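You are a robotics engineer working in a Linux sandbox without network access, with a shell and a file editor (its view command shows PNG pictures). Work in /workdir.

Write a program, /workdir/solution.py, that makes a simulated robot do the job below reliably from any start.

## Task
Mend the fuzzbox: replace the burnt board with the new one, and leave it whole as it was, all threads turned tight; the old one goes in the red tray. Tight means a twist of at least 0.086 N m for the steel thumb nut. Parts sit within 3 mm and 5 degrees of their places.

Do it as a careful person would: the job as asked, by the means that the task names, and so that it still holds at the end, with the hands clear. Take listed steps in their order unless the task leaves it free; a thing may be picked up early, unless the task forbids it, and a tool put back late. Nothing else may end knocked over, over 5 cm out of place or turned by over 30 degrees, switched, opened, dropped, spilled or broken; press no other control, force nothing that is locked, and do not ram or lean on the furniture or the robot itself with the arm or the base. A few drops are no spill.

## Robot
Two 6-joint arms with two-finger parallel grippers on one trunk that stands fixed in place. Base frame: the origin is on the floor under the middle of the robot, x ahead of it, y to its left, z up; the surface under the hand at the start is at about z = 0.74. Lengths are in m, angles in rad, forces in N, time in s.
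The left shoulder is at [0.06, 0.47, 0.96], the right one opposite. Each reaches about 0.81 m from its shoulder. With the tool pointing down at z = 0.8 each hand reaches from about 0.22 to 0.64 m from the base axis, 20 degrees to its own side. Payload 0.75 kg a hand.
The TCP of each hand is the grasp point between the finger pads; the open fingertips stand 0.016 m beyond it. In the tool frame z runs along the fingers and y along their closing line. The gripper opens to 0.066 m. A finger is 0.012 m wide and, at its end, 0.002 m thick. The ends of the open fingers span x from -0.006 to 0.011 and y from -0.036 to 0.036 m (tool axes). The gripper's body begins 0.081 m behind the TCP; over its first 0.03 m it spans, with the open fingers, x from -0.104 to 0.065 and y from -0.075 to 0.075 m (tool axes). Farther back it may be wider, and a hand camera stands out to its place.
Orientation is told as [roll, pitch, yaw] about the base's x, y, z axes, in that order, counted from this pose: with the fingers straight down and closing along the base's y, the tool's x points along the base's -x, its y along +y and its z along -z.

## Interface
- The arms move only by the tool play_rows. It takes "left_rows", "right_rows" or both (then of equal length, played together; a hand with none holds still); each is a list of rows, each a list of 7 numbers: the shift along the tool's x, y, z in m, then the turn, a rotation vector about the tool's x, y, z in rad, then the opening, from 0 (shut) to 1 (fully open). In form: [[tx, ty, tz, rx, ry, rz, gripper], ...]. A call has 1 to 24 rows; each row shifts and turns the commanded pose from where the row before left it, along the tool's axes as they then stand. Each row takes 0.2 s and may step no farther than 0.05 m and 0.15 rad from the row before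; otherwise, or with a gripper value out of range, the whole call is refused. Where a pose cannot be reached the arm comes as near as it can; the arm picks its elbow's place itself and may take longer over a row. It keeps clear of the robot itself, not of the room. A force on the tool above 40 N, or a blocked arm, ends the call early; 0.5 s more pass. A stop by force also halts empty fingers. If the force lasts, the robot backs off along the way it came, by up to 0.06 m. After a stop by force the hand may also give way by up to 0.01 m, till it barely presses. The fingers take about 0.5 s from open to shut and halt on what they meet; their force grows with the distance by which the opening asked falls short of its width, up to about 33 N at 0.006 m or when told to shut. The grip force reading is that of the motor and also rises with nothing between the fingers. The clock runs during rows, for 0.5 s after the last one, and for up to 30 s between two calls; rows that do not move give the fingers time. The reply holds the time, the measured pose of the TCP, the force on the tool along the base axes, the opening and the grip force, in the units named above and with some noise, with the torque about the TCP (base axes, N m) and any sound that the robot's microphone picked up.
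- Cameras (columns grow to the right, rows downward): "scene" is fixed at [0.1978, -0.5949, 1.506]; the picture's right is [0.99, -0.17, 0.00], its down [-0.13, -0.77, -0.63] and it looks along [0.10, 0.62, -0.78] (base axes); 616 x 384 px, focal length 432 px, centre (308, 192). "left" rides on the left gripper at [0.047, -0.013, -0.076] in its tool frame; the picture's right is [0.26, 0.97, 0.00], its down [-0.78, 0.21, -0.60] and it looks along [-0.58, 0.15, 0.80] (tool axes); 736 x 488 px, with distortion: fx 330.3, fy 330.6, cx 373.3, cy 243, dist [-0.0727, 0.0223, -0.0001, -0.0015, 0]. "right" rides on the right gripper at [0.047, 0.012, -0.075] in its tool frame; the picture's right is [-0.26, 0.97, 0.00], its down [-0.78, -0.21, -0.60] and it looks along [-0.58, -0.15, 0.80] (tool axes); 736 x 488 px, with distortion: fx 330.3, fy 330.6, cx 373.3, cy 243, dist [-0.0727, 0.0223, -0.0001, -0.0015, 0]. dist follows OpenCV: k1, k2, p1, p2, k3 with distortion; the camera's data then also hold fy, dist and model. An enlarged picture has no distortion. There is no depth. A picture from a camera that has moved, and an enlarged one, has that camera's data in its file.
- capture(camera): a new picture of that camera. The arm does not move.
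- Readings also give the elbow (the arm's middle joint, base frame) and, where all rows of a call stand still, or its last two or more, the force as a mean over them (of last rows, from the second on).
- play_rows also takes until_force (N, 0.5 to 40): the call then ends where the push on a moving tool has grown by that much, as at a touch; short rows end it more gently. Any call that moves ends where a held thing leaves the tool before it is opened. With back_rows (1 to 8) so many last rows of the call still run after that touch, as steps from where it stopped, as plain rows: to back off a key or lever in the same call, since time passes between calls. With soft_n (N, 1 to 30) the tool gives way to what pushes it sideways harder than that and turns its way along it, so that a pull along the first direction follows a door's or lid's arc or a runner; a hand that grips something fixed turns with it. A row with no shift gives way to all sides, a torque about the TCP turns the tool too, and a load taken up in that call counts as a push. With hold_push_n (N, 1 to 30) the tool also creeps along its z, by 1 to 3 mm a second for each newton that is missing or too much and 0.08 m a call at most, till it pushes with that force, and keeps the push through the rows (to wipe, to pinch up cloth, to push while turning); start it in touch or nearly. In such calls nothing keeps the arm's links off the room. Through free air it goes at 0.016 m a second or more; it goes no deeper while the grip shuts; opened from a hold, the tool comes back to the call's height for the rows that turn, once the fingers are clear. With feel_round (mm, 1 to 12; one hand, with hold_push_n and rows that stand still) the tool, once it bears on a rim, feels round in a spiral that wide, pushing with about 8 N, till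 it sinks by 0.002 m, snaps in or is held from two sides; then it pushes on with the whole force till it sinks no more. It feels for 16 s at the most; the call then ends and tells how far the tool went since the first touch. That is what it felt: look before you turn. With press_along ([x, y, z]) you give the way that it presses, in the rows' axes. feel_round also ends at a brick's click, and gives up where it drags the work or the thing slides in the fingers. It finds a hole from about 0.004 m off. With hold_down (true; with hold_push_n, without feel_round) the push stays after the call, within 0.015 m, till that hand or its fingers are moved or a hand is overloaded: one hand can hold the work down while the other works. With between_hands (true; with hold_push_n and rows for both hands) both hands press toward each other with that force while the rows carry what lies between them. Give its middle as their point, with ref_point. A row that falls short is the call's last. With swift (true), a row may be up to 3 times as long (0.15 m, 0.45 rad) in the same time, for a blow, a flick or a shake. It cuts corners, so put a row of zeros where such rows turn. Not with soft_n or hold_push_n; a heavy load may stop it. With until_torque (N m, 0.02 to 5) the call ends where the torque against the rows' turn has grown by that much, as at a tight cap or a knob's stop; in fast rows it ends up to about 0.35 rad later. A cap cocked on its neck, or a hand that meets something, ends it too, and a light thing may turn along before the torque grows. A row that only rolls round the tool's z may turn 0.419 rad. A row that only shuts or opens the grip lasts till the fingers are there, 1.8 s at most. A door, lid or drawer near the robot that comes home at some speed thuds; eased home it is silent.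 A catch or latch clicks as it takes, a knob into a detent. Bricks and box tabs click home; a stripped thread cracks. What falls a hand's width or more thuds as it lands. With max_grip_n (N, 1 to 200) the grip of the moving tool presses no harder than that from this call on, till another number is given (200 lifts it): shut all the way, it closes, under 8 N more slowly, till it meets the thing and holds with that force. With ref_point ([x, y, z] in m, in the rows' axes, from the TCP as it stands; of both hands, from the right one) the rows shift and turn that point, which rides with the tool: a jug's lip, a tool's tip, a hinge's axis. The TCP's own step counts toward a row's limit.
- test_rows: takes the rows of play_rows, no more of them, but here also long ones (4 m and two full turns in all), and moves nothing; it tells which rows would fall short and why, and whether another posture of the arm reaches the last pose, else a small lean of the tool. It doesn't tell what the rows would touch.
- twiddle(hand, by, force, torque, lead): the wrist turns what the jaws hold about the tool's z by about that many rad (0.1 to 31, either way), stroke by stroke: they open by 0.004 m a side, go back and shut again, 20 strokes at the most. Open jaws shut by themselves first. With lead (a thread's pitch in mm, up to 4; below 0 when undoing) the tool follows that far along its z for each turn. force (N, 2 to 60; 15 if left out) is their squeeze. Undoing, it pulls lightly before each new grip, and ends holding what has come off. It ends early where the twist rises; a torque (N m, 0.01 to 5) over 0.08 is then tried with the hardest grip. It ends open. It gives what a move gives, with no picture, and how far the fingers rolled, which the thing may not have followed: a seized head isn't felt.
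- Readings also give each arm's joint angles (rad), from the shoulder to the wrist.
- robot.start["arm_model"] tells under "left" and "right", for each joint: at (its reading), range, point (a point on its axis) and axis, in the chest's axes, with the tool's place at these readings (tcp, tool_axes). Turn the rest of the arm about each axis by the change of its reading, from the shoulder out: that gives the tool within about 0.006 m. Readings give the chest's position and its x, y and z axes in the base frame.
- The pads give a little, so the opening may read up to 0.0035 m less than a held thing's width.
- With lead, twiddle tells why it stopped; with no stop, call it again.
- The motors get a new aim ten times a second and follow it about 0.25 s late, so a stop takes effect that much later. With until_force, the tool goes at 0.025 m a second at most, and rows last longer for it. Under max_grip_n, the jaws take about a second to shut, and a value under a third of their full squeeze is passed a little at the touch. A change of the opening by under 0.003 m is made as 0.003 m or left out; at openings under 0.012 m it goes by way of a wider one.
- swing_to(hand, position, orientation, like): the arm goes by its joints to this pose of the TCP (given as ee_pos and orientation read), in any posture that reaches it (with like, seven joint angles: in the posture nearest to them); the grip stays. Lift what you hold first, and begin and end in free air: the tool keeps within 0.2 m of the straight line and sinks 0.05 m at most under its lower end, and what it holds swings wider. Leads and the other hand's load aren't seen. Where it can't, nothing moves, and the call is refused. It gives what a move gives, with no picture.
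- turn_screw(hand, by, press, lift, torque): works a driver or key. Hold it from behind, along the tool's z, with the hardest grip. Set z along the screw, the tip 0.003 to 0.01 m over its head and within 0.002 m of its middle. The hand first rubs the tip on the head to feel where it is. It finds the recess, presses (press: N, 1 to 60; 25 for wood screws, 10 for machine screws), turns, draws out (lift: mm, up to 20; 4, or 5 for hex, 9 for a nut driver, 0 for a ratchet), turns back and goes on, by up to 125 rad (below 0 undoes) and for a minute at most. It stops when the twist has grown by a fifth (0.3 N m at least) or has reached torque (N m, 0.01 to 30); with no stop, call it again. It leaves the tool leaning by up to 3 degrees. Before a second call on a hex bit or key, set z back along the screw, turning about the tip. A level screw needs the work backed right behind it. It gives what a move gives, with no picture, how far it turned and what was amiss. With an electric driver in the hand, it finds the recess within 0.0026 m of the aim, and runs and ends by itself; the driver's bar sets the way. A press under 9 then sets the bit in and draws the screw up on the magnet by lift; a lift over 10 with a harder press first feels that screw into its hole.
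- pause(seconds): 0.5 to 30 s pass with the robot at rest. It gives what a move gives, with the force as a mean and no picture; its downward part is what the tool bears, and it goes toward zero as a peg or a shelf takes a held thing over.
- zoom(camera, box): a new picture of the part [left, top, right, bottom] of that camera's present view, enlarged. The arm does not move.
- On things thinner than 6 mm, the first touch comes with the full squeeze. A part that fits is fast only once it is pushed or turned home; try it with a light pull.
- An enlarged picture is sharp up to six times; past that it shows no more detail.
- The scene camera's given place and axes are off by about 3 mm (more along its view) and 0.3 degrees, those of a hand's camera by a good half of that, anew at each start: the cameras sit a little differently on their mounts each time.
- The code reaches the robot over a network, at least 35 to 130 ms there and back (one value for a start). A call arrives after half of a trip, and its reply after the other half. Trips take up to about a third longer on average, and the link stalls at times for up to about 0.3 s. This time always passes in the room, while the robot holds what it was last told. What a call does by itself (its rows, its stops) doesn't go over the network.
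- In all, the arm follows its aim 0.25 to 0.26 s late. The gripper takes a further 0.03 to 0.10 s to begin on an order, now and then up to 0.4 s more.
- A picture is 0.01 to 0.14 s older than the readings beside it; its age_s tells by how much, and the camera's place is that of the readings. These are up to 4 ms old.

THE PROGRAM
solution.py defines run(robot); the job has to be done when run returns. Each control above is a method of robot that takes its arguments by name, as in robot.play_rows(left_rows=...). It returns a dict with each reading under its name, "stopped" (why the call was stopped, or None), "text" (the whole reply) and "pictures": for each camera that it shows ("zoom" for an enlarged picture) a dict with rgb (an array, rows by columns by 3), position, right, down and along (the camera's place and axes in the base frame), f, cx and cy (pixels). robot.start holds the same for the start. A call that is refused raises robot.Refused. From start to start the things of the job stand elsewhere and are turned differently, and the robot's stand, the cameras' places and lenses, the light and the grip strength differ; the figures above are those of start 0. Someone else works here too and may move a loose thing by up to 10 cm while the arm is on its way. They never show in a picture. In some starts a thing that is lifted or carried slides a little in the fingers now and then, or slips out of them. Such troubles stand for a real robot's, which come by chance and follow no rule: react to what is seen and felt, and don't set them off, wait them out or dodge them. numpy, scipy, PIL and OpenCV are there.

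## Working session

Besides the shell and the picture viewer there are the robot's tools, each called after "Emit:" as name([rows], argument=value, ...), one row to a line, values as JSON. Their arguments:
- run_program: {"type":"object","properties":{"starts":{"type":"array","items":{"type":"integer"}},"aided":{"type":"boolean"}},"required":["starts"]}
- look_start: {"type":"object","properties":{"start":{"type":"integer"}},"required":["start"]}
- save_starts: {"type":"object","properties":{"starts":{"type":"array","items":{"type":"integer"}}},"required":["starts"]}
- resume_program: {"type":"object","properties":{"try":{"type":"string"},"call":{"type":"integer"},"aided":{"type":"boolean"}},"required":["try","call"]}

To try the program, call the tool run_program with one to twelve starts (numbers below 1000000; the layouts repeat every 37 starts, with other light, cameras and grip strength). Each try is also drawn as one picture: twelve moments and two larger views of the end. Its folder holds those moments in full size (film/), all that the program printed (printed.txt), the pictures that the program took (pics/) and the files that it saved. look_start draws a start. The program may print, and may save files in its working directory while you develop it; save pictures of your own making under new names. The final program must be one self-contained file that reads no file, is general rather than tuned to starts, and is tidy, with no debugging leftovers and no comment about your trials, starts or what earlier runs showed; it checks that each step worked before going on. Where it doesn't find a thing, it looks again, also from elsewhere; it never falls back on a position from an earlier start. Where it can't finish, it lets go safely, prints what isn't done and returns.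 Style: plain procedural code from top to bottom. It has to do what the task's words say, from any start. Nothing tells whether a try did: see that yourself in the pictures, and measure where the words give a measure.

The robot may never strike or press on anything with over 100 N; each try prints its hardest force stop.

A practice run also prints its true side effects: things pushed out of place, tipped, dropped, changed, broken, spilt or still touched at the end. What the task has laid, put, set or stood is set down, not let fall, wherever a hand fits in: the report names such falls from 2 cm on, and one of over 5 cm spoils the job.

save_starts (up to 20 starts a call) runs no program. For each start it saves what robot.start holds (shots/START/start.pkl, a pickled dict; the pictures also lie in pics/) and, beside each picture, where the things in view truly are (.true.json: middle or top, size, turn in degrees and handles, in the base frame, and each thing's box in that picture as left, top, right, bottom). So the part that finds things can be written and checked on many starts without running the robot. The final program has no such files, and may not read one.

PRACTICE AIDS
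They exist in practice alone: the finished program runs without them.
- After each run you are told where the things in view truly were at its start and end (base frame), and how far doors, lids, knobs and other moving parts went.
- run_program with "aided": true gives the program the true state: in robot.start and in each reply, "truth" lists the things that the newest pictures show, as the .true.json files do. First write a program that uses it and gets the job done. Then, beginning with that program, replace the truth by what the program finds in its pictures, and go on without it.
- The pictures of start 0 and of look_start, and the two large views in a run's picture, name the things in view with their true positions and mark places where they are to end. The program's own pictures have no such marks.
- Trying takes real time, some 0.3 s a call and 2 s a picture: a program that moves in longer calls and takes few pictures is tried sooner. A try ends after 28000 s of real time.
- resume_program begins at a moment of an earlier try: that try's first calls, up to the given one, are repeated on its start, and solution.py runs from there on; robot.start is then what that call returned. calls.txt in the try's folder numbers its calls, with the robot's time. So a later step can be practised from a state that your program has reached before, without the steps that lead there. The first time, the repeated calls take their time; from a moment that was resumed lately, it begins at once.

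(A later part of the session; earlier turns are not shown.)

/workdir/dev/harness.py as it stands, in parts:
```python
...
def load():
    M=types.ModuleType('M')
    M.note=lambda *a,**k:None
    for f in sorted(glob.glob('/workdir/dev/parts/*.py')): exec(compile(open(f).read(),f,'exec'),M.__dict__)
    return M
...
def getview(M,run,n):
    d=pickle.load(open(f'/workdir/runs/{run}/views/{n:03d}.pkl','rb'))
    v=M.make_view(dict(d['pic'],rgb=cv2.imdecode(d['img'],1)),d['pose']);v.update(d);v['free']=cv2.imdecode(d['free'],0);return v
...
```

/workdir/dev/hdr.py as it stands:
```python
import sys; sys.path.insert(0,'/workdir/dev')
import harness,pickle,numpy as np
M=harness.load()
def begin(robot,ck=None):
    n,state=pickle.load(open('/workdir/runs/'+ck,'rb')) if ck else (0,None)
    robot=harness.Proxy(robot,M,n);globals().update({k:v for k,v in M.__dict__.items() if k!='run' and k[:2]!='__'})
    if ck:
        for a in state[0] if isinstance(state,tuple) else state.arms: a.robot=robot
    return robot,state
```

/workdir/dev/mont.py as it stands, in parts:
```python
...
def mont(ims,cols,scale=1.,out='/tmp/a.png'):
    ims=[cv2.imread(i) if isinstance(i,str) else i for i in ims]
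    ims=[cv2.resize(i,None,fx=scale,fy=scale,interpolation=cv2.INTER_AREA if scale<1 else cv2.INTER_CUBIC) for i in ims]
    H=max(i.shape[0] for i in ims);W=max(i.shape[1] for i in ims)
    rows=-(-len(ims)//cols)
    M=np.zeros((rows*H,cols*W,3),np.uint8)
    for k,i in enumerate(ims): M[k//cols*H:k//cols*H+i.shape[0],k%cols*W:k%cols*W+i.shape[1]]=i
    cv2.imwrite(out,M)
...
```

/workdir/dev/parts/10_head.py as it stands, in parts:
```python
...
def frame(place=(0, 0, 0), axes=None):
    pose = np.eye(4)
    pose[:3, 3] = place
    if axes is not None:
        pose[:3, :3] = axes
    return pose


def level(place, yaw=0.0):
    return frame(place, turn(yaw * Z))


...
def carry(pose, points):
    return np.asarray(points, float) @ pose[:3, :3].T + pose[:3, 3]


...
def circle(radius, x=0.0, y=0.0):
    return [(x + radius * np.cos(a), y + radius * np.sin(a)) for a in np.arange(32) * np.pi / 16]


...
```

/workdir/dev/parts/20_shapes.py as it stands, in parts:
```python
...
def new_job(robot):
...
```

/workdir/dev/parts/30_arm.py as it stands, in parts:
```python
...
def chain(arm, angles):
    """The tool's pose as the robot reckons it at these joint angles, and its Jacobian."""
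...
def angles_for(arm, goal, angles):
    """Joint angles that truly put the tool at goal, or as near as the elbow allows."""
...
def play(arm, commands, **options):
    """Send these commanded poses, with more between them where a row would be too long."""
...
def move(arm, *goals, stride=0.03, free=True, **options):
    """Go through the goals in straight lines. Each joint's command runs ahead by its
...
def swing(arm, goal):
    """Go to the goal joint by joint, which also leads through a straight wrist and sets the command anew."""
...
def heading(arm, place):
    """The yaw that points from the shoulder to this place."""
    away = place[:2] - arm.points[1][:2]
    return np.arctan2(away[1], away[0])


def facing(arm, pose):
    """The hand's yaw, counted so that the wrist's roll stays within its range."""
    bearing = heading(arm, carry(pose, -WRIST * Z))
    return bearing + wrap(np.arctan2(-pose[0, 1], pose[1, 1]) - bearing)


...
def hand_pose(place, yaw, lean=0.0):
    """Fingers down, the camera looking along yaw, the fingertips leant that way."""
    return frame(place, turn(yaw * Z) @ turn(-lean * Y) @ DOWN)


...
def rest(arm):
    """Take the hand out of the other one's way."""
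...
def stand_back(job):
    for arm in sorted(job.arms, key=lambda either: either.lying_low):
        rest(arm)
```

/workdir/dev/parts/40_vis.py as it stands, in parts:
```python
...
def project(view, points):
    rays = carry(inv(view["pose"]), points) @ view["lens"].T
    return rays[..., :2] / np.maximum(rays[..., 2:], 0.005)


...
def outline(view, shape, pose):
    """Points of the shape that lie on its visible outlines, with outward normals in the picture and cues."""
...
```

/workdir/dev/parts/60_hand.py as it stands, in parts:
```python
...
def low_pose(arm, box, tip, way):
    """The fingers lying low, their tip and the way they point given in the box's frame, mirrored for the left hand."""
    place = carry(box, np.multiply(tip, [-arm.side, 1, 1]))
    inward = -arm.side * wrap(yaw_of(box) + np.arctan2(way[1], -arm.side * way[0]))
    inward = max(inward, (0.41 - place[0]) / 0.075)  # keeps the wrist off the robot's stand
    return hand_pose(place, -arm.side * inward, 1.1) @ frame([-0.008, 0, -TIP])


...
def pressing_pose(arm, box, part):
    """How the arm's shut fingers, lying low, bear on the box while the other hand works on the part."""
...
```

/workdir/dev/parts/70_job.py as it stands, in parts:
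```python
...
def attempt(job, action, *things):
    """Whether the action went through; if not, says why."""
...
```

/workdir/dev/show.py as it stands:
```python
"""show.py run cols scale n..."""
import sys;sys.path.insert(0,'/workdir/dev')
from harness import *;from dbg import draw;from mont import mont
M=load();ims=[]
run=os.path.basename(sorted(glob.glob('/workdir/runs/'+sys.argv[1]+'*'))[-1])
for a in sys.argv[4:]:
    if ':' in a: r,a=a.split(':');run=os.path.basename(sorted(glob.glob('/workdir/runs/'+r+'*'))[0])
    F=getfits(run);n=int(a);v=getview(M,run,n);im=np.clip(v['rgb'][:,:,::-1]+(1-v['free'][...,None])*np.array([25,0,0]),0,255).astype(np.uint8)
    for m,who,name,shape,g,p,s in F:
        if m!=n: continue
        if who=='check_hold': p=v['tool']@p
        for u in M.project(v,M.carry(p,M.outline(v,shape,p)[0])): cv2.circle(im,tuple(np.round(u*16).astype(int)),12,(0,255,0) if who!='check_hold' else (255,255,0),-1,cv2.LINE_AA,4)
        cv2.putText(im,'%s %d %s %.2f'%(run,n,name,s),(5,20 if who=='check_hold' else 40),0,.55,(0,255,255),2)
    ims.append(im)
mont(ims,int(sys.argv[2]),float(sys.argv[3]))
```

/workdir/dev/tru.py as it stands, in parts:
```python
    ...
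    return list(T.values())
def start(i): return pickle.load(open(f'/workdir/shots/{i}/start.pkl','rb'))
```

Emit:
run_program(starts=[19,20,21,22,23,24], aided=true)

```text
start 19: the program ran to its end; ended at 611 s after 423 calls; force stops 0; side effects: none; picture: runs/042_start19/film.png
truly, at the start (base frame, m): fuzzbox case middle [0.382, -0.059, 0.769], turned -79.0 degrees; fuzzbox cover middle [0.382, -0.059, 0.793], turned -79.0 degrees; new board middle [0.346, 0.239, 0.756], turned -68.0 degrees; steel thumb nut middle [0.357, -0.006, 0.789], turned -79.0 degrees; steel thumb nut middle [0.379, -0.117, 0.789], turned -79.0 degrees; cream pedal knob middle [0.414, -0.028, 0.793], turned -79.0 degrees; cream pedal knob middle [0.424, -0.075, 0.793], turned -79.0 degrees; red tray top [0.273, -0.281, 0.744], turned -74.0 degrees; red tray middle [0.273, -0.281, 0.752], turned -74.0 degrees; fuzzbox leaflet middle [0.592, -0.028, 0.873], turned -90.0 degrees; yellow patch lead middle [0.641, -0.36, 0.748]; yellow plug middle [0.621, -0.466, 0.751], turned 0.0 degrees; black cable mat middle [0.68, -0.385, 0.742], turned -90.0 degrees; blue spares tray middle [0.346, 0.239, 0.746], turned -68.0 degrees; green patch lead middle [0.719, -0.36, 0.748]; yellow plug middle [0.661, -0.466, 0.751], turned 0.0 degrees
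truly, at the end (base frame, m): fuzzbox case middle [0.376, -0.04, 0.769], turned -94.0 degrees; fuzzbox cover middle [0.376, -0.04, 0.793], turned -94.0 degrees; new board middle [0.346, 0.239, 0.756], turned -68.0 degrees; steel thumb nut middle [0.366, 0.018, 0.789], turned -94.0 degrees; steel thumb nut middle [0.37, -0.189, 0.75], turned 11.0 degrees; cream pedal knob middle [0.416, -0.019, 0.793], turned -94.0 degrees; cream pedal knob middle [0.465, -0.178, 0.748], turned -79.0 degrees; red tray top [0.273, -0.281, 0.744], turned -74.0 degrees; red tray middle [0.273, -0.281, 0.752], turned -74.0 degrees; blue spares tray middle [0.346, 0.239, 0.746], turned -68.0 degrees; red plug middle [0.621, 0.436, 0.751], turned 0.0 degrees; yellow plug middle [0.621, -0.466, 0.751], turned 0.0 degrees; yellow patch lead middle [0.641, -0.36, 0.748]; red patch lead middle [0.642, 0.33, 0.748]; red plug middle [0.661, 0.436, 0.751], turned 0.0 degrees; yellow plug middle [0.661, -0.466, 0.751], turned 0.0 degrees
Trouble: the right knob is no longer where it was
Trouble: the right knob is no longer where it was
Trouble: the right knob is no longer where it was
Trouble: the fingers missed the right nut
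Trouble: the fingers missed the right nut
Trouble: the right nut is no longer where it was

start 20: the program ran to its end; ended at 611 s after 434 calls; force stops 0; side effects: none; picture: runs/042_start20/film.png
truly, at the start (base frame, m): fuzzbox case middle [0.38, 0.014, 0.769], turned -67.0 degrees; fuzzbox cover middle [0.38, 0.014, 0.793], turned -67.0 degrees; new board middle [0.319, 0.315, 0.756], turned -82.0 degrees; steel thumb nut middle [0.345, 0.06, 0.789], turned -67.0 degrees; steel thumb nut middle [0.39, -0.044, 0.789], turned -67.0 degrees; cream pedal knob middle [0.406, 0.051, 0.793], turned -67.0 degrees; cream pedal knob middle [0.425, 0.007, 0.793], turned -67.0 degrees; red tray top [0.347, -0.288, 0.744], turned -98.0 degrees; red tray middle [0.347, -0.288, 0.752], turned -98.0 degrees; blue spares tray middle [0.319, 0.315, 0.746], turned -82.0 degrees; fuzzbox leaflet middle [0.668, 0.027, 0.873], turned -83.0 degrees
truly, at the end (base frame, m): fuzzbox case middle [0.393, 0.017, 0.769], turned -94.0 degrees; fuzzbox cover middle [0.393, 0.017, 0.793], turned -94.0 degrees; new board middle [0.319, 0.315, 0.756], turned -82.0 degrees; steel thumb nut middle [0.4, 0.18, 0.746], turned 57.0 degrees; steel thumb nut middle [0.376, -0.039, 0.789], turned -94.0 degrees; cream pedal knob middle [0.327, 0.171, 0.749], turned 41.0 degrees; cream pedal knob middle [0.43, -0.01, 0.793], turned -94.0 degrees; red tray top [0.347, -0.288, 0.744], turned -98.0 degrees; blue spares tray middle [0.319, 0.315, 0.746], turned -82.0 degrees; red tray middle [0.347, -0.288, 0.752], turned -98.0 degrees; yellow plug middle [0.671, -0.416, 0.751], turned 0.0 degrees; red plug middle [0.671, 0.486, 0.751], turned 0.0 degrees; yellow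 patch lead middle [0.691, -0.31, 0.748]; red patch lead middle [0.692, 0.38, 0.748]
Trouble: it found no way there; nothing moved
Trouble: it found no way there; nothing moved
Trouble: unsupported operand type(s) for -: 'NoneType' and 'float'
Trouble: unsupported operand type(s) for -: 'NoneType' and 'float'
Trouble: unsupported operand type(s) for -: 'NoneType' and 'float'
Trouble: unsupported operand type(s) for -: 'NoneType' and 'float'

start 21: the program ran to its end; ended at 671 s after 437 calls; force stops 0; side effects: none; picture: runs/042_start21/film.png
truly, at the start (base frame, m): fuzzbox case middle [0.397, 0.016, 0.769], turned -92.0 degrees; fuzzbox cover middle [0.397, 0.016, 0.793], turned -92.0 degrees; new board middle [0.384, 0.346, 0.756], turned -64.0 degrees; steel thumb nut middle [0.385, 0.073, 0.789], turned -92.0 degrees; steel thumb nut middle [0.381, -0.041, 0.789], turned -92.0 degrees; cream pedal knob middle [0.436, 0.038, 0.793], turned -92.0 degrees; cream pedal knob middle [0.434, -0.01, 0.793], turned -92.0 degrees; red tray top [0.447, -0.277, 0.744], turned -80.0 degrees; blue spares tray middle [0.384, 0.346, 0.746], turned -64.0 degrees; red tray middle [0.447, -0.277, 0.752], turned -80.0 degrees; fuzzbox leaflet middle [0.663, 0.028, 0.873], turned -82.0 degrees; red patch lead middle [0.692, 0.38, 0.748]; red plug middle [0.671, 0.486, 0.751], turned 0.0 degrees
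truly, at the end (base frame, m): 
Trouble: it found no way there; nothing moved
Trouble: the right knob was not found
Trouble: the right knob was not found
Trouble: the right nut is no longer where it was
Trouble: the right nut is no longer where it was
Trouble: the right nut is no longer where it was

start 22: the program ran to its end; ended at 642 s after 460 calls; force stops 0; side effects: none; picture: runs/042_start22/film.png
truly, at the start (base frame, m): fuzzbox case middle [0.387, 0.12, 0.769], turned -80.0 degrees; fuzzbox cover middle [0.387, 0.12, 0.793], turned -80.0 degrees; new board middle [0.266, 0.356, 0.756], turned -65.0 degrees; steel thumb nut middle [0.364, 0.174, 0.789], turned -80.0 degrees; steel thumb nut middle [0.383, 0.062, 0.789], turned -80.0 degrees; cream pedal knob middle [0.421, 0.15, 0.793], turned -80.0 degrees; cream pedal knob middle [0.429, 0.103, 0.793], turned -80.0 degrees; red tray top [0.309, -0.131, 0.744], turned -104.0 degrees; red tray middle [0.309, -0.131, 0.752], turned -104.0 degrees; blue spares tray middle [0.266, 0.356, 0.746], turned -65.0 degrees; fuzzbox leaflet middle [0.604, 0.14, 0.873], turned -93.0 degrees; red patch lead middle [0.642, 0.48, 0.748]; red plug middle [0.621, 0.586, 0.751], turned 0.0 degrees; yellow patch lead middle [0.641, -0.21, 0.748]; grey cable mat middle [0.68, 0.505, 0.742], turned -90.0 degrees; red plug middle [0.661, 0.586, 0.751], turned 0.0 degrees
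truly, at the end (base frame, m): fuzzbox case middle [0.382, 0.071, 0.769], turned -98.0 degrees; fuzzbox cover middle [0.382, 0.071, 0.793], turned -98.0 degrees; new board middle [0.266, 0.356, 0.756], turned -65.0 degrees; steel thumb nut middle [0.274, 0.204, 0.746], turned -121.0 degrees; steel thumb nut middle [0.36, 0.016, 0.789], turned -98.0 degrees; cream pedal knob middle [0.402, 0.176, 0.748], turned 124.0 degrees; cream pedal knob middle [0.416, 0.042, 0.793], turned -98.0 degrees; red tray top [0.309, -0.131, 0.744], turned -104.0 degrees; blue spares tray middle [0.266, 0.356, 0.746], turned -65.0 degrees; red tray middle [0.309, -0.131, 0.752], turned -104.0 degrees; yellow plug middle [0.621, -0.316, 0.751], turned 0.0 degrees; fuzzbox leaflet middle [0.604, 0.14, 0.873], turned -93.0 degrees; red patch lead middle [0.642, 0.48, 0.748]; yellow plug middle [0.661, -0.316, 0.751], turned 0.0 degrees; red plug middle [0.621, 0.586, 0.751], turned 0.0 degrees
Trouble: the left knob is no longer where it was
Trouble: the left knob is no longer where it was
Trouble: the left knob is no longer where it was
Trouble: the fingers missed the left nut

start 23: the program ran to its end; ended at 716 s after 482 calls; force stops 0; side effects: none; picture: runs/042_start23/film.png
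truly, at the start (base frame, m): fuzzbox case middle [0.341, -0.008, 0.769], turned -82.0 degrees; fuzzbox cover middle [0.341, -0.008, 0.793], turned -82.0 degrees; new board middle [0.323, 0.227, 0.756], turned -105.0 degrees; steel thumb nut middle [0.319, 0.047, 0.789], turned -82.0 degrees; steel thumb nut middle [0.335, -0.066, 0.789], turned -82.0 degrees; cream pedal knob middle [0.375, 0.021, 0.793], turned -82.0 degrees; cream pedal knob middle [0.382, -0.026, 0.793], turned -82.0 degrees; red tray top [0.36, -0.341, 0.744], turned -84.0 degrees; blue spares tray middle [0.323, 0.227, 0.746], turned -105.0 degrees; red tray middle [0.36, -0.341, 0.752], turned -84.0 degrees; fuzzbox leaflet middle [0.592, -0.027, 0.873], turned -90.0 degrees; yellow patch lead middle [0.641, -0.36, 0.748]
truly, at the end (base frame, m): fuzzbox case middle [0.379, -0.015, 0.769], turned -96.0 degrees; fuzzbox cover middle [0.379, -0.015, 0.793], turned -96.0 degrees; new board middle [0.323, 0.227, 0.756], turned -105.0 degrees; steel thumb nut middle [0.371, 0.043, 0.789], turned -96.0 degrees; steel thumb nut middle [0.386, -0.201, 0.746], turned -27.0 degrees; cream pedal knob middle [0.419, 0.005, 0.793], turned -96.0 degrees; cream pedal knob middle [0.336, -0.222, 0.749], turned 131.0 degrees; red tray top [0.36, -0.341, 0.744], turned -84.0 degrees; red tray middle [0.36, -0.341, 0.752], turned -84.0 degrees; blue spares tray middle [0.323, 0.227, 0.746], turned -105.0 degrees; red plug middle [0.621, 0.436, 0.751], turned 0.0 degrees; yellow plug middle [0.621, -0.466, 0.751], turned 0.0 degrees; yellow patch lead middle [0.641, -0.36, 0.748]; red patch lead middle [0.642, 0.33, 0.748]; red plug middle [0.661, 0.436, 0.751], turned 0.0 degrees; yellow plug middle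 [0.661, -0.466, 0.751], turned 0.0 degrees
Trouble: it found no way there; nothing moved
Trouble: the right knob is no longer where it was
Trouble: it found no way there; nothing moved
Trouble: unsupported operand type(s) for -: 'NoneType' and 'float'
Trouble: unsupported operand type(s) for -: 'NoneType' and 'float'
Trouble: unsupported operand type(s) for -: 'NoneType' and 'float'
Trouble: it found no way there; nothing moved
Trouble: it found no way there; nothing moved
Trouble: unsupported operand type(s) for -: 'NoneType' and 'float'
Trouble: unsupported operand type(s) for -: 'NoneType' and 'float'
Trouble: unsupported operand type(s) for -: 'NoneType' and 'float'
Trouble: unsupported operand type(s) for -: 'NoneType' and 'float'

start 24: the program ran to its end; ended at 658 s after 461 calls; force stops 0; side effects: none; picture: runs/042_start24/film.png
truly, at the start (base frame, m): fuzzbox case middle [0.425, 0.023, 0.769], turned -80.0 degrees; fuzzbox cover middle [0.425, 0.023, 0.793], turned -80.0 degrees; new board middle [0.393, 0.258, 0.756], turned -86.0 degrees; steel thumb nut middle [0.401, 0.076, 0.789], turned -80.0 degrees; steel thumb nut middle [0.421, -0.036, 0.789], turned -80.0 degrees; cream pedal knob middle [0.458, 0.053, 0.793], turned -80.0 degrees; cream pedal knob middle [0.467, 0.005, 0.793], turned -80.0 degrees; red tray top [0.414, -0.281, 0.744], turned -94.0 degrees; red tray middle [0.414, -0.281, 0.752], turned -94.0 degrees; blue spares tray middle [0.393, 0.258, 0.746], turned -86.0 degrees; fuzzbox leaflet middle [0.658, 0.019, 0.873], turned -91.0 degrees; yellow patch lead middle [0.691, -0.31, 0.748]; yellow plug middle [0.671, -0.416, 0.751], turned 0.0 degrees
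truly, at the end (base frame, m): fuzzbox case middle [0.399, 0.028, 0.769], turned -97.0 degrees; fuzzbox cover middle [0.399, 0.028, 0.793], turned -97.0 degrees; new board middle [0.393, 0.259, 0.756], turned -85.0 degrees; steel thumb nut middle [0.404, 0.163, 0.746], turned 57.0 degrees; steel thumb nut middle [0.379, -0.027, 0.789], turned -97.0 degrees; cream pedal knob middle [0.396, 0.122, 0.748], turned -167.0 degrees; cream pedal knob middle [0.434, 0.0, 0.793], turned -97.0 degrees; red tray top [0.414, -0.281, 0.744], turned -94.0 degrees; red tray middle [0.414, -0.281, 0.752], turned -94.0 degrees; blue spares tray middle [0.393, 0.261, 0.746], turned -85.0 degrees; yellow plug middle [0.671, -0.416, 0.751], turned 0.0 degrees
Trouble: the left knob is no longer where it was
Trouble: the left knob is no longer where it was
Trouble: the left knob is no longer where it was
Trouble: the left nut is no longer where it was
Trouble: the fingers missed the left nut
Trouble: the left nut is no longer where it was
```

```bash
cd /workdir/dev; cat > dr.sh <<'E'
#!/bin/bash
cd /workdir/runs; for d in ${1}*; do echo "## $d"; awk '/^[0-9]/{n=$1} /TROUBLE|LIE|RESULT|REFUSED|Traceback/{print n,substr($0,1,110)}' $d/log.txt | sed -z 's/\n[0-9]*    LIE truth/ |/g; s/the //g' | head -${2:-30}; done
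E
chmod +x dr.sh; ./dr.sh 042 16
```

```text
## 042_start19
320 LIE right knob lying [ 0.3897 -0.0521  0.783 ] 3.0514280164071845 | [0.416, -0.018, 0.793] 0
323 TROUBLE recover right knob is no longer where it was
331 LIE right knob lying [ 0.3901 -0.0525  0.783 ] 3.049429365267657 | [0.416, -0.018, 0.793] 0
334 TROUBLE recover right knob is no longer where it was
342 LIE right knob lying [ 0.3894 -0.0592  0.783 ] 3.055572974376491 | [0.416, -0.018, 0.793] 0
345 TROUBLE recover right knob is no longer where it was
345 RESULT right knob False  304 346
379 LIE right nut lying [ 0.3922 -0.0541  0.783 ] -0.07902147103708894 | [0.366, 0.019, 0.789] 0
388 TROUBLE recover fingers missed right nut
398 LIE right nut lying [ 0.3925 -0.055   0.783 ] -0.09490763211460665 | [0.366, 0.019, 0.789] 0
407 TROUBLE recover fingers missed right nut
417 LIE right nut lying [ 0.3901 -0.0545  0.783 ] 1.4094398012216145 | [0.366, 0.018, 0.789] 0
420 TROUBLE recover right nut is no longer where it was
420 RESULT right nut False  363 421
## 042_start20
324 LIE left knob lying [0.4858 0.1029 0.74  ] 2.6503683355221943 | [0.496, 0.114, 0.749] 90
335 335 swing_to REFUSED it found no way there; nothing moved
335 TROUBLE recover it found no way there; nothing moved
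353 LIE left knob lying [0.3199 0.1635 0.74  ] 2.257331494142713 | [0.329, 0.171, 0.749] 90
364 364 swing_to REFUSED it found no way there; nothing moved
364 TROUBLE recover it found no way there; nothing moved
366 TROUBLE recover unsupported operand type(s) for -: 'NoneType' and 'float'
366 RESULT left knob False  308 366
368 TROUBLE empty_hands unsupported operand type(s) for -: 'NoneType' and 'float'
370 TROUBLE empty_hands unsupported operand type(s) for -: 'NoneType' and 'float'
372 TROUBLE empty_hands unsupported operand type(s) for -: 'NoneType' and 'float'
407 LIE left nut upright [0.3757 0.0951 0.74  ] -0.030746784112699432 | [0.387, 0.103, 0.746] 0
431 RESULT left nut False  391 432
## 042_start21
260 LIE right knob lying [0.4137 0.0053 0.783 ] 1.1885120676785137 | [0.417, 0.01, 0.792] 90
271 271 swing_to REFUSED it found no way there; nothing moved
271 TROUBLE recover it found no way there; nothing moved
325 TROUBLE recover right knob was not found
369 TROUBLE recover right knob was not found
369 RESULT right knob False  250 370
403 LIE right nut lying [ 0.3924 -0.0033  0.783 ] 1.4290408678982909 | [0.385, 0.068, 0.789] 0
406 TROUBLE recover right nut is no longer where it was
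420 LIE right nut lying [ 0.3927 -0.002   0.783 ] 1.465030976457815 | [0.385, 0.068, 0.789] 0
423 TROUBLE recover right nut is no longer where it was
431 LIE right nut lying [ 0.3936 -0.007   0.783 ] 1.34641481200849 | [0.385, 0.068, 0.789] 0
434 TROUBLE recover right nut is no longer where it was
434 RESULT right nut False  387 435
## 042_start22
361 LIE left knob lying [0.4137 0.1814 0.74  ] 2.113685352368552 | [0.402, 0.176, 0.748] 180
364 TROUBLE recover left knob is no longer where it was
372 LIE left knob lying [0.414  0.1815 0.74  ] 1.7655336932113304 | [0.402, 0.176, 0.748] 180
375 TROUBLE recover left knob is no longer where it was
383 LIE left knob lying [0.4139 0.1815 0.74  ] 1.746279109937964 | [0.402, 0.176, 0.748] 180
386 TROUBLE recover left knob is no longer where it was
386 RESULT left knob False  351 387
414 LIE left nut lying [0.3794 0.0859 0.783 ] 1.4059184376152682 | [0.354, 0.094, 0.789] 180
423 TROUBLE recover fingers missed left nut
433 LIE left nut upright [0.3674 0.0999 0.783 ] -0.03557948991794019 | [0.354, 0.094, 0.789] 180
457 RESULT left nut False  404 458
## 042_start23
326 LIE right knob lying [ 0.4747 -0.1452  0.74  ] 2.7635561047607275 | [0.476, -0.146, 0.749] 90
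337 337 swing_to REFUSED it found no way there; nothing moved
337 TROUBLE recover it found no way there; nothing moved
367 LIE right knob upright [ 0.3209 -0.2017  0.74  ] -0.07092157072620367 | [0.321, -0.204, 0.749] 90
370 TROUBLE recover right knob is no longer where it was
378 LIE right knob lying [ 0.3207 -0.2031  0.74  ] 0.8152203904557608 | [0.321, -0.204, 0.749] 90
389 389 swing_to REFUSED it found no way there; nothing moved
389 TROUBLE recover it found no way there; nothing moved
389 RESULT right knob False  310 389
391 TROUBLE empty_hands unsupported operand type(s) for -: 'NoneType' and 'float'
393 TROUBLE empty_hands unsupported operand type(s) for -: 'NoneType' and 'float'
395 TROUBLE empty_hands unsupported operand type(s) for -: 'NoneType' and 'float'
430 LIE right nut upturned [ 0.4365 -0.1034  0.74  ] -0.0378556770735664 | [0.384, -0.14, 0.85] 12
441 441 swing_to REFUSED it found no way there; nothing moved
441 TROUBLE recover it found no way there; nothing moved
459 LIE right nut upturned [ 0.3864 -0.2027  0.74  ] -0.05133822154111814 | [0.388, -0.201, 0.747] 180
## 042_start24
322 LIE left knob lying [0.4    0.1193 0.74  ] 1.7595007755462906 | [0.396, 0.122, 0.748] 0
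325 TROUBLE recover left knob is no longer where it was
333 LIE left knob lying [0.4001 0.1196 0.74  ] 1.7078727571043533 | [0.396, 0.122, 0.748] 0
336 TROUBLE recover left knob is no longer where it was
344 LIE left knob lying [0.4    0.1193 0.74  ] 1.7612248348824473 | [0.396, 0.122, 0.748] 0
347 TROUBLE recover left knob is no longer where it was
347 RESULT left knob False  306 348
375 LIE left nut upright [0.3841 0.0904 0.783 ] 0.024441540323628566 | [0.379, 0.094, 0.789] 0
399 RESULT left nut True  365 400
425 LIE left nut lying [0.4016 0.0581 0.783 ] 1.4684049765163865 | [0.379, -0.027, 0.789] 0
428 TROUBLE recover left nut is no longer where it was
436 LIE left nut lying [0.393  0.0336 0.783 ] 1.4685592748040377 | [0.379, -0.027, 0.789] 0
445 TROUBLE recover fingers missed left nut
455 LIE left nut lying [0.4029 0.0384 0.783 ] 1.4540793348134444 | [0.379, -0.027, 0.789] 0
458 TROUBLE recover left nut is no longer where it was
458 RESULT left nut False  415 459
```

```bash
cd /workdir/dev; cat > fd.py <<'E'
"""dataset of looks for fallen parts, with the truth moved into the program's frame"""
import sys;sys.path.insert(0,'/workdir/dev')
from harness import *;from mont import mont
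M=load()
def recs(d):
    f=open(d+'/fallen.pkl','rb')
    while True:
        try: yield pickle.load(f)
        except EOFError: return
def cases(*pats):
    out=[]
    for d in sorted(sum([glob.glob('/workdir/runs/'+p+'*') for p in pats],[])):
        if not os.path.exists(d+'/fallen.pkl'): continue
        for r in recs(d):
            v=pickle.load(open(d+'/views/%03d.pkl'%r['n'],'rb'));T=v['truth']
            b=[t for t in T if t['name']=='fuzzbox case' or t['name']=='fuzzbox cover']
            if b: off=np.r_[r['box'][:2,3]-b[0]['centre'][:2],0]
            kind=r['part'].split()[-1];oth=[p[:3,3] for k,(f,p) in r['others'].items() if k!=r['part'] and kind in k]
            c=[t for t in T if kind in t['name'] and 'centre' in t and np.linalg.norm((t['centre']+off-oth[0])[:2])>0.012]
            r.update(run=os.path.basename(d),kind=kind,at=c[0]['centre']+off if c else None,tilt=c[0]['tilt'] if c else None,yaw=c[0]['yaw'] if c else None);out.append(r)
    return out
def setup(r):
    st=pickle.load(open('/workdir/runs/'+r['run']+'/start.pkl','rb'))
    class R: start=st
    job=M.new_job(R);job.box.pose=r['box']
    for o in job.knobs+job.nuts:
        o.fitted,o.pose=r['others'][o.name]
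        if o.name==r['part']: part=o
    part.pose=r['pose'].copy();part.dropped_by=job.arms[0]
    return job,part,getview(M,r['run'],r['n'])
def crop(v,place,label='',size=200,k=9,draw=()):
    u=M.project(v,np.array(place));dist=np.linalg.norm(v['pose'][:3,3]-place);r=int(k/dist)
    im=cv2.resize(cv2.getRectSubPix(v['rgb'],(2*r,2*r),tuple(map(float,u)))[:,:,::-1],(size,size),interpolation=cv2.INTER_CUBIC).clip(0,255).astype(np.uint8)
    for shape,pose in draw:
        for p in M.project(v,M.carry(pose,M.outline(v,shape,pose)[0])): cv2.circle(im,tuple(((p-u+r)*size/2/r-.5).round().astype(int)),1,(0,255,0),-1)
    cv2.putText(im,label,(3,14),0,.42,(0,255,255),1);return im
E
cat > /tmp/t.py <<'E'
import sys;sys.path.insert(0,'/workdir/dev')
from fd import *
ims=[];seen=[]
for r in cases('042'):
    if r['at'] is None or r['at'][2]>0.81: continue
    v=getview(M,r['run'],r['n']);u=M.project(v,r['at'])
    if not(30<u[0]<700 and 30<u[1]<460 and v['free'][int(u[1]),int(u[0])]): continue
    key=(r['run'],tuple(r['at'].round(2)),r['span'])
    if key in seen: continue
    seen.append(key);ims.append(crop(v,r['at'],'%s %d t%d'%(r['run'][-2:],r['n'],r['tilt']),180))
mont(ims,8)
E
python3 /tmp/t.py; cp /tmp/a.png /tmp/b.png; python3 show.py 042_start19 2 0.8 320 379
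```

```text
Traceback (most recent call last):
  File "/workdir/dev/show.py", line 8, in <module>
    F=getfits(run);n=int(a);v=getview(M,run,n);im=np.clip(v['rgb'][:,:,::-1]+(1-v['free'][...,None])*np.array([25,0,0]),0,255).astype(np.uint8)
                              ~~~~~~~^^^^^^^^^
  File "/workdir/dev/harness.py", line 89, in getview
    d=pickle.load(open(f'/workdir/runs/{run}/views/{n:03d}.pkl','rb'))
                  ~~~~^^^^^^^^^^^^^^^^^^^^^^^^^^^^^^^^^^^^^^^^^^^^^^^
FileNotFoundError: [Errno 2] No such file or directory: '/workdir/runs/042_start19/views/320.pkl'
```

View /tmp/b.png

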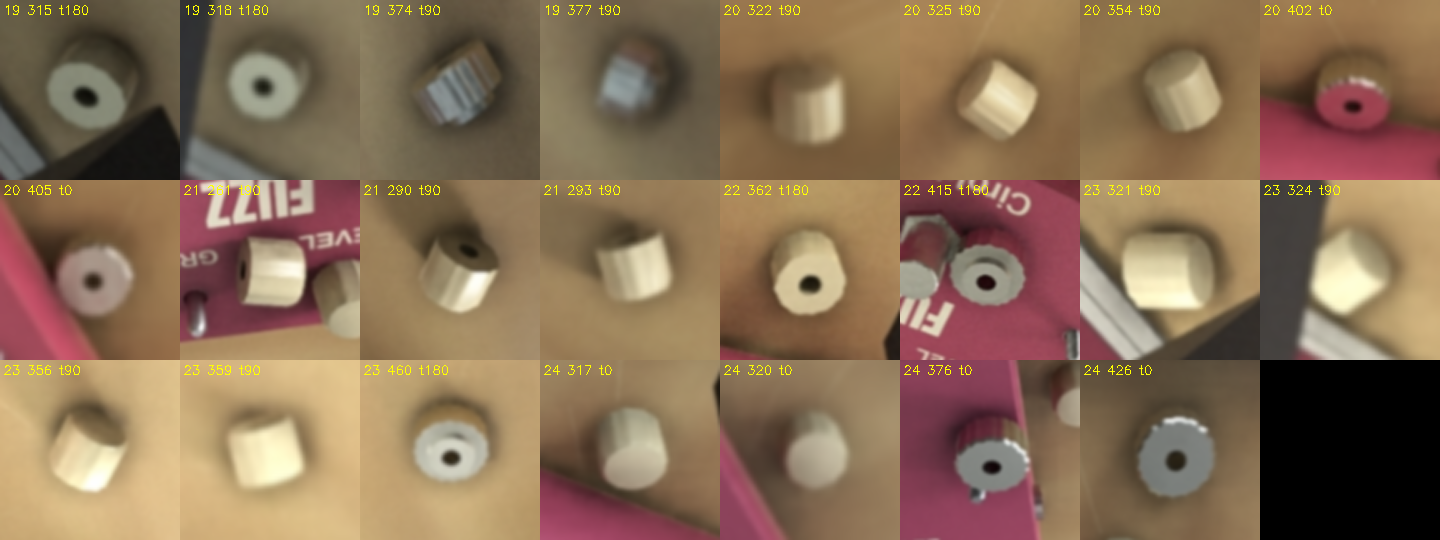

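View /tmp/a.png

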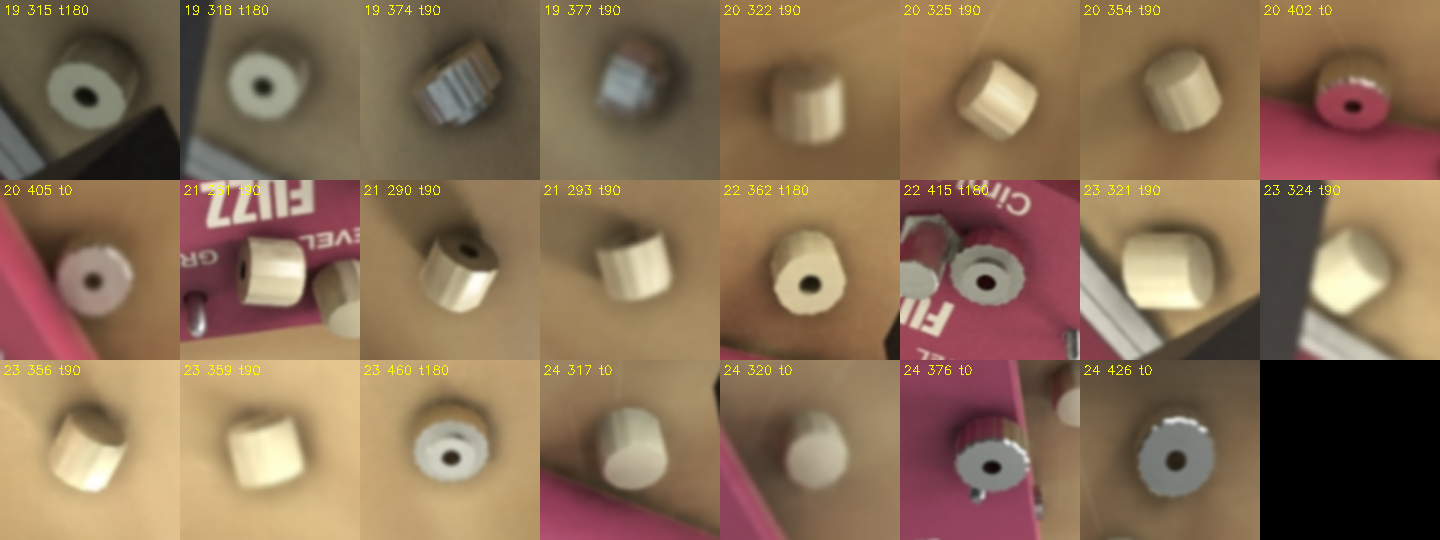

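```bash
cd /workdir/dev; cat > xsw.py <<'E'
def run(robot):
    import traceback,os
    robot,_=begin(robot)
    job=new_job(robot)
    stand_back(job)
    for arm in job.arms:
        for bx,by in((0.385,0.04),(0.40,-0.04)):
            box=level([bx,by,DECK+0.03],-1.7)
            goal=low_pose(arm,box,(0,0.007,0.003),(-0.94,0.33));g=frame([0.01,0.05*arm.side,0.09])@goal
            res=[]
            rest(arm);res.append(('rest',attempt(job,lambda j:swing(arm,g))));q=arm.angles.round(2);rest(arm)
            for tw in (0,1.5):
                p=np.array([0.36,0.2*arm.side,0.915]);move(arm,hand_pose(p,heading(arm,p)+tw))
                res.append((tw,attempt(job,lambda j:swing(arm,g))));rest(arm)
            p=np.array([0.38,0.1*arm.side,0.915]);move(arm,hand_pose(p,facing(arm,g)))
            res.append(('above',attempt(job,lambda j:swing(arm,g))));rest(arm)
            print(arm.name,bx,by,res,q)
E
cat hdr.py xsw.py > ../solution.py
```

```text
(no output)
```

Emit:
run_program(starts=[20], aided=true)

```text
start 20: the program crashed; ended at 106 s after 40 calls; force stops 0; side effects: none; picture: runs/043_start20/film.png
truly, at the start (base frame, m): fuzzbox case middle [0.38, 0.014, 0.769], turned -67.0 degrees; fuzzbox cover middle [0.38, 0.014, 0.793], turned -67.0 degrees; new board middle [0.319, 0.315, 0.756], turned -82.0 degrees; steel thumb nut middle [0.345, 0.06, 0.789], turned -67.0 degrees; steel thumb nut middle [0.39, -0.044, 0.789], turned -67.0 degrees; cream pedal knob middle [0.406, 0.051, 0.793], turned -67.0 degrees; cream pedal knob middle [0.425, 0.007, 0.793], turned -67.0 degrees; red tray top [0.347, -0.288, 0.744], turned -98.0 degrees; red tray middle [0.347, -0.288, 0.752], turned -98.0 degrees; blue spares tray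 middle [0.319, 0.315, 0.746], turned -82.0 degrees; fuzzbox leaflet middle [0.668, 0.027, 0.873], turned -83.0 degrees
truly, at the end (base frame, m): fuzzbox case middle [0.38, 0.014, 0.769], turned -67.0 degrees; fuzzbox cover middle [0.38, 0.014, 0.793], turned -67.0 degrees; new board middle [0.319, 0.315, 0.756], turned -82.0 degrees; steel thumb nut middle [0.345, 0.06, 0.789], turned -67.0 degrees; steel thumb nut middle [0.39, -0.044, 0.789], turned -67.0 degrees; cream pedal knob middle [0.406, 0.051, 0.793], turned -67.0 degrees; red tray top [0.347, -0.288, 0.744], turned -98.0 degrees; blue spares tray middle [0.319, 0.315, 0.746], turned -82.0 degrees; red tray middle [0.347, -0.288, 0.752], turned -98.0 degrees; fuzzbox leaflet middle [0.668, 0.027, 0.873], turned -83.0 degrees; yellow patch lead middle [0.691, -0.31, 0.748]; black cable mat middle [0.73, -0.335, 0.742], turned -90.0 degrees; red plug middle [0.671, 0.486, 0.751], turned 0.0 degrees
left 0.385 0.04 [('rest', True), (0, True), (1.5, True), ('above', True)] [ 0.57  0.31  2.05 -1.37 -0.69  0.88]
left 0.4 -0.04 [('rest', True), (0, True), (1.5, True), ('above', True)] [ 0.71  0.46  1.79 -1.39 -0.57  1.02]
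right 0.385 0.04 [('rest', True), (0, True), (1.5, True), ('above', True)] [ 0.84  0.38  1.94 -0.72 -0.34  0.57]
Traceback (most recent call last):
  File "solution.py", line 23, in run
    res.append((tw,attempt(job,lambda j:swing(arm,g))));rest(arm)
                                                        ~~~~^^^^^
  File "/workdir/dev/parts/30_arm.py", line 227, in rest
    swing(arm, hand_pose([0.3, 0.38 * arm.side, 0.97], -0.4 * arm.side))
    ~~~~~^^^^^^^^^^^^^^^^^^^^^^^^^^^^^^^^^^^^^^^^^^^^^^^^^^^^^^^^^^^^^^^
  File "/workdir/dev/parts/30_arm.py", line 141, in swing
    reply = arm.robot.swing_to(hand=arm.name, position=command[:3, 3].tolist(), like=np.insert(angles, 2, 0).tolist(),
  File "/workdir/dev/harness.py", line 66, in call
    try: r=getattr(s.r,name)(**k)
           ~~~~~~~~~~~~~~~~~^^^^^
Refused: it found no way there; nothing moved
```

```bash
cd /workdir/dev; tail -9 ../runs/043_start20/log.txt | cut -c1-200; grep -h -B3 "REFUSED" ../runs/042_start2[01]/log.txt | cut -c1-150; grep -c REFUSED ../runs/0{36,37,38,39,40}*/log.txt | grep -v ":0"
```

```text
32 88s swing r swing_to [ 302.3 -377.4  972.7] F [5 4 1] Tz -0.07 w 65.9/0
33 91s run r [378.1 -99.3 914.8] F [-7 -8 -1] Tz -0.13 w 65.9/0
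34 93s swing r swing_to [398.  -17.9 929.5] F [-1  2  2] Tz -0.04 w 65.9/0
35 96s swing r swing_to [ 302.9 -377.2  973.3] F [4 4 1] Tz -0.06 w 65.9/0
36 99s swing r swing_to [ 413.5 -103.5  924.1] F [-6 -4  3] Tz -0.06 w 65.9/0
37 101s swing r swing_to [ 303.  -377.1  972.8] F [6 5 1] Tz -0.03 w 65.9/0
38 104s run r [ 360.2 -200.4  915.1] F [-5 -6  0] Tz -0.09 w 65.9/0
39 106s swing r swing_to [412.4 -96.4 925.2] F [1 3 0] Tz -0.13 w 65.9/0
40 swing_to REFUSED it found no way there; nothing moved
332 469s reach_for l [496.3 109.5 755.5] F [-12   9   3] Tz -0.1 w 33.0/0
333 470s grasp l [497.1 108.3 755.4] F [-6  6  2] Tz -0.07 w 17.4/33
334 474s retrieve_small_part l [499.1 108.5 884.3] F [ 0 -1 -5] Tz 0.02 w 17.4/33
335 swing_to REFUSED it found no way there; nothing moved
--
361 510s reach_for l [328.6 163.5 757.8] F [ 0 -1  4] Tz 0.05 w 33.0/0
362 511s grasp l [328.5 163.4 757.5] F [ 2 -2  5] Tz -0.05 w 17.4/34
363 515s retrieve_small_part l [330.6 164.2 884.6] F [ 0 -1 -4] Tz 0.0 w 17.4/33
364 swing_to REFUSED it found no way there; nothing moved
--
268 397s reach_for r [417.1   5.2 803.3] F [-11 -12   3] Tz 0.09 w 33.0/0
269 398s grasp r [418.2   5.9 803.2] F [-4 -4  3] Tz 0.1 w 17.3/31
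270 401s retrieve_small_part r [417.4   5.1 885.3] F [ 0  1 -5] Tz 0.03 w 17.3/31
271 swing_to REFUSED it found no way there; nothing moved
../runs/036_start42/log.txt:1
../runs/037_start39/log.txt:6
../runs/040_start79/log.txt:1
```

```bash
cd /workdir/dev; cat > xsw.py <<'E'
def own(arm,goal):
    bearing = heading(arm, carry(goal, -WRIST * Z))
    twist = facing(arm, goal) - bearing
    seeds = [np.array([-arm.side * bearing, 0.3, 1.8, 0, bend, arm.side * twist]) for bend in (1.0, -0.8)]
    angles = min((angles_for(arm, goal, seed) for seed in seeds), key=lambda found: abs(found[3]))
    path=[chain(arm,q+arm.sag)[0] for q in np.linspace(arm.angles,angles,25)[1:]]
    r=play(arm,path)
    return '%.2f/%.3f%s'%(np.abs(arm.angles-angles).max(),min(p[2,3] for p in path),' OOR' if 'out of reach' in r['text'] else '')
def run(robot):
    robot,_=begin(robot)
    job=new_job(robot)
    stand_back(job)
    for arm in job.arms:
        home=hand_pose([0.3, 0.38 * arm.side, 0.97], -0.4 * arm.side)
        for bx,by in((0.385,0.04),(0.40,-0.04)):
            box=level([bx,by,DECK+0.03],-1.7)
            goal=low_pose(arm,box,(0,0.007,0.003),(-0.94,0.33));g=frame([0.01,0.05*arm.side,0.09])@goal
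            res=[own(arm,g),own(arm,home)]
            for tw in (0,1.5,-2.4):
                p=np.array([0.36,0.15*arm.side,0.93]);move(arm,hand_pose(p,heading(arm,p)+tw))
                res+=[own(arm,g),own(arm,home)]
            g=frame([0.01,0.05*arm.side,0.09])@pressing_pose(arm,box,job.burnt)
            res+=[own(arm,g),own(arm,home)]
            print(arm.name,bx,by,*res)
E
cat hdr.py xsw.py > ../solution.py
```

```text
(no output)
```

Emit:
run_program(starts=[20], aided=true)

```text
start 20: the program ran to its end; ended at 267 s after 58 calls; force stops 0; side effects: none; picture: runs/044_start20/film.png
truly, at the start (base frame, m): fuzzbox case middle [0.38, 0.014, 0.769], turned -67.0 degrees; fuzzbox cover middle [0.38, 0.014, 0.793], turned -67.0 degrees; new board middle [0.319, 0.315, 0.756], turned -82.0 degrees; steel thumb nut middle [0.345, 0.06, 0.789], turned -67.0 degrees; steel thumb nut middle [0.39, -0.044, 0.789], turned -67.0 degrees; cream pedal knob middle [0.406, 0.051, 0.793], turned -67.0 degrees; cream pedal knob middle [0.425, 0.007, 0.793], turned -67.0 degrees; red tray top [0.347, -0.288, 0.744], turned -98.0 degrees; red tray middle [0.347, -0.288, 0.752], turned -98.0 degrees; blue spares tray middle [0.319, 0.315, 0.746], turned -82.0 degrees; fuzzbox leaflet middle [0.668, 0.027, 0.873], turned -83.0 degrees
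truly, at the end (base frame, m): fuzzbox case middle [0.38, 0.014, 0.769], turned -67.0 degrees; fuzzbox cover middle [0.38, 0.014, 0.793], turned -67.0 degrees; new board middle [0.319, 0.315, 0.756], turned -82.0 degrees; steel thumb nut middle [0.345, 0.06, 0.789], turned -67.0 degrees; steel thumb nut middle [0.39, -0.044, 0.789], turned -67.0 degrees; cream pedal knob middle [0.406, 0.051, 0.793], turned -67.0 degrees; cream pedal knob middle [0.425, 0.007, 0.793], turned -67.0 degrees; red tray top [0.347, -0.288, 0.744], turned -98.0 degrees; blue spares tray middle [0.319, 0.315, 0.746], turned -82.0 degrees; red tray middle [0.347, -0.288, 0.752], turned -98.0 degrees; yellow plug middle [0.671, -0.416, 0.751], turned 0.0 degrees; red plug middle [0.671, 0.486, 0.751], turned 0.0 degrees
left 0.385 0.04 0.01/0.930 0.01/0.936 0.01/0.926 0.01/0.936 0.01/0.929 0.01/0.937 0.01/0.929 0.01/0.938 0.02/0.920 0.01/0.925
left 0.4 -0.04 0.01/0.935 0.01/0.947 0.02/0.932 0.01/0.954 0.01/0.932 0.01/0.955 0.01/0.933 0.01/0.952 0.02/0.926 0.01/0.932
right 0.385 0.04 0.01/0.931 0.01/0.934 0.02/0.915 0.01/0.943 0.02/0.917 0.01/0.946 0.01/0.918 0.01/0.946 0.02/0.926 0.01/0.935
right 0.4 -0.04 0.02/0.934 0.01/0.941 0.02/0.922 0.01/0.934 0.01/0.921 0.01/0.935 0.02/0.922 0.01/0.936 0.02/0.921 0.01/0.926
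```

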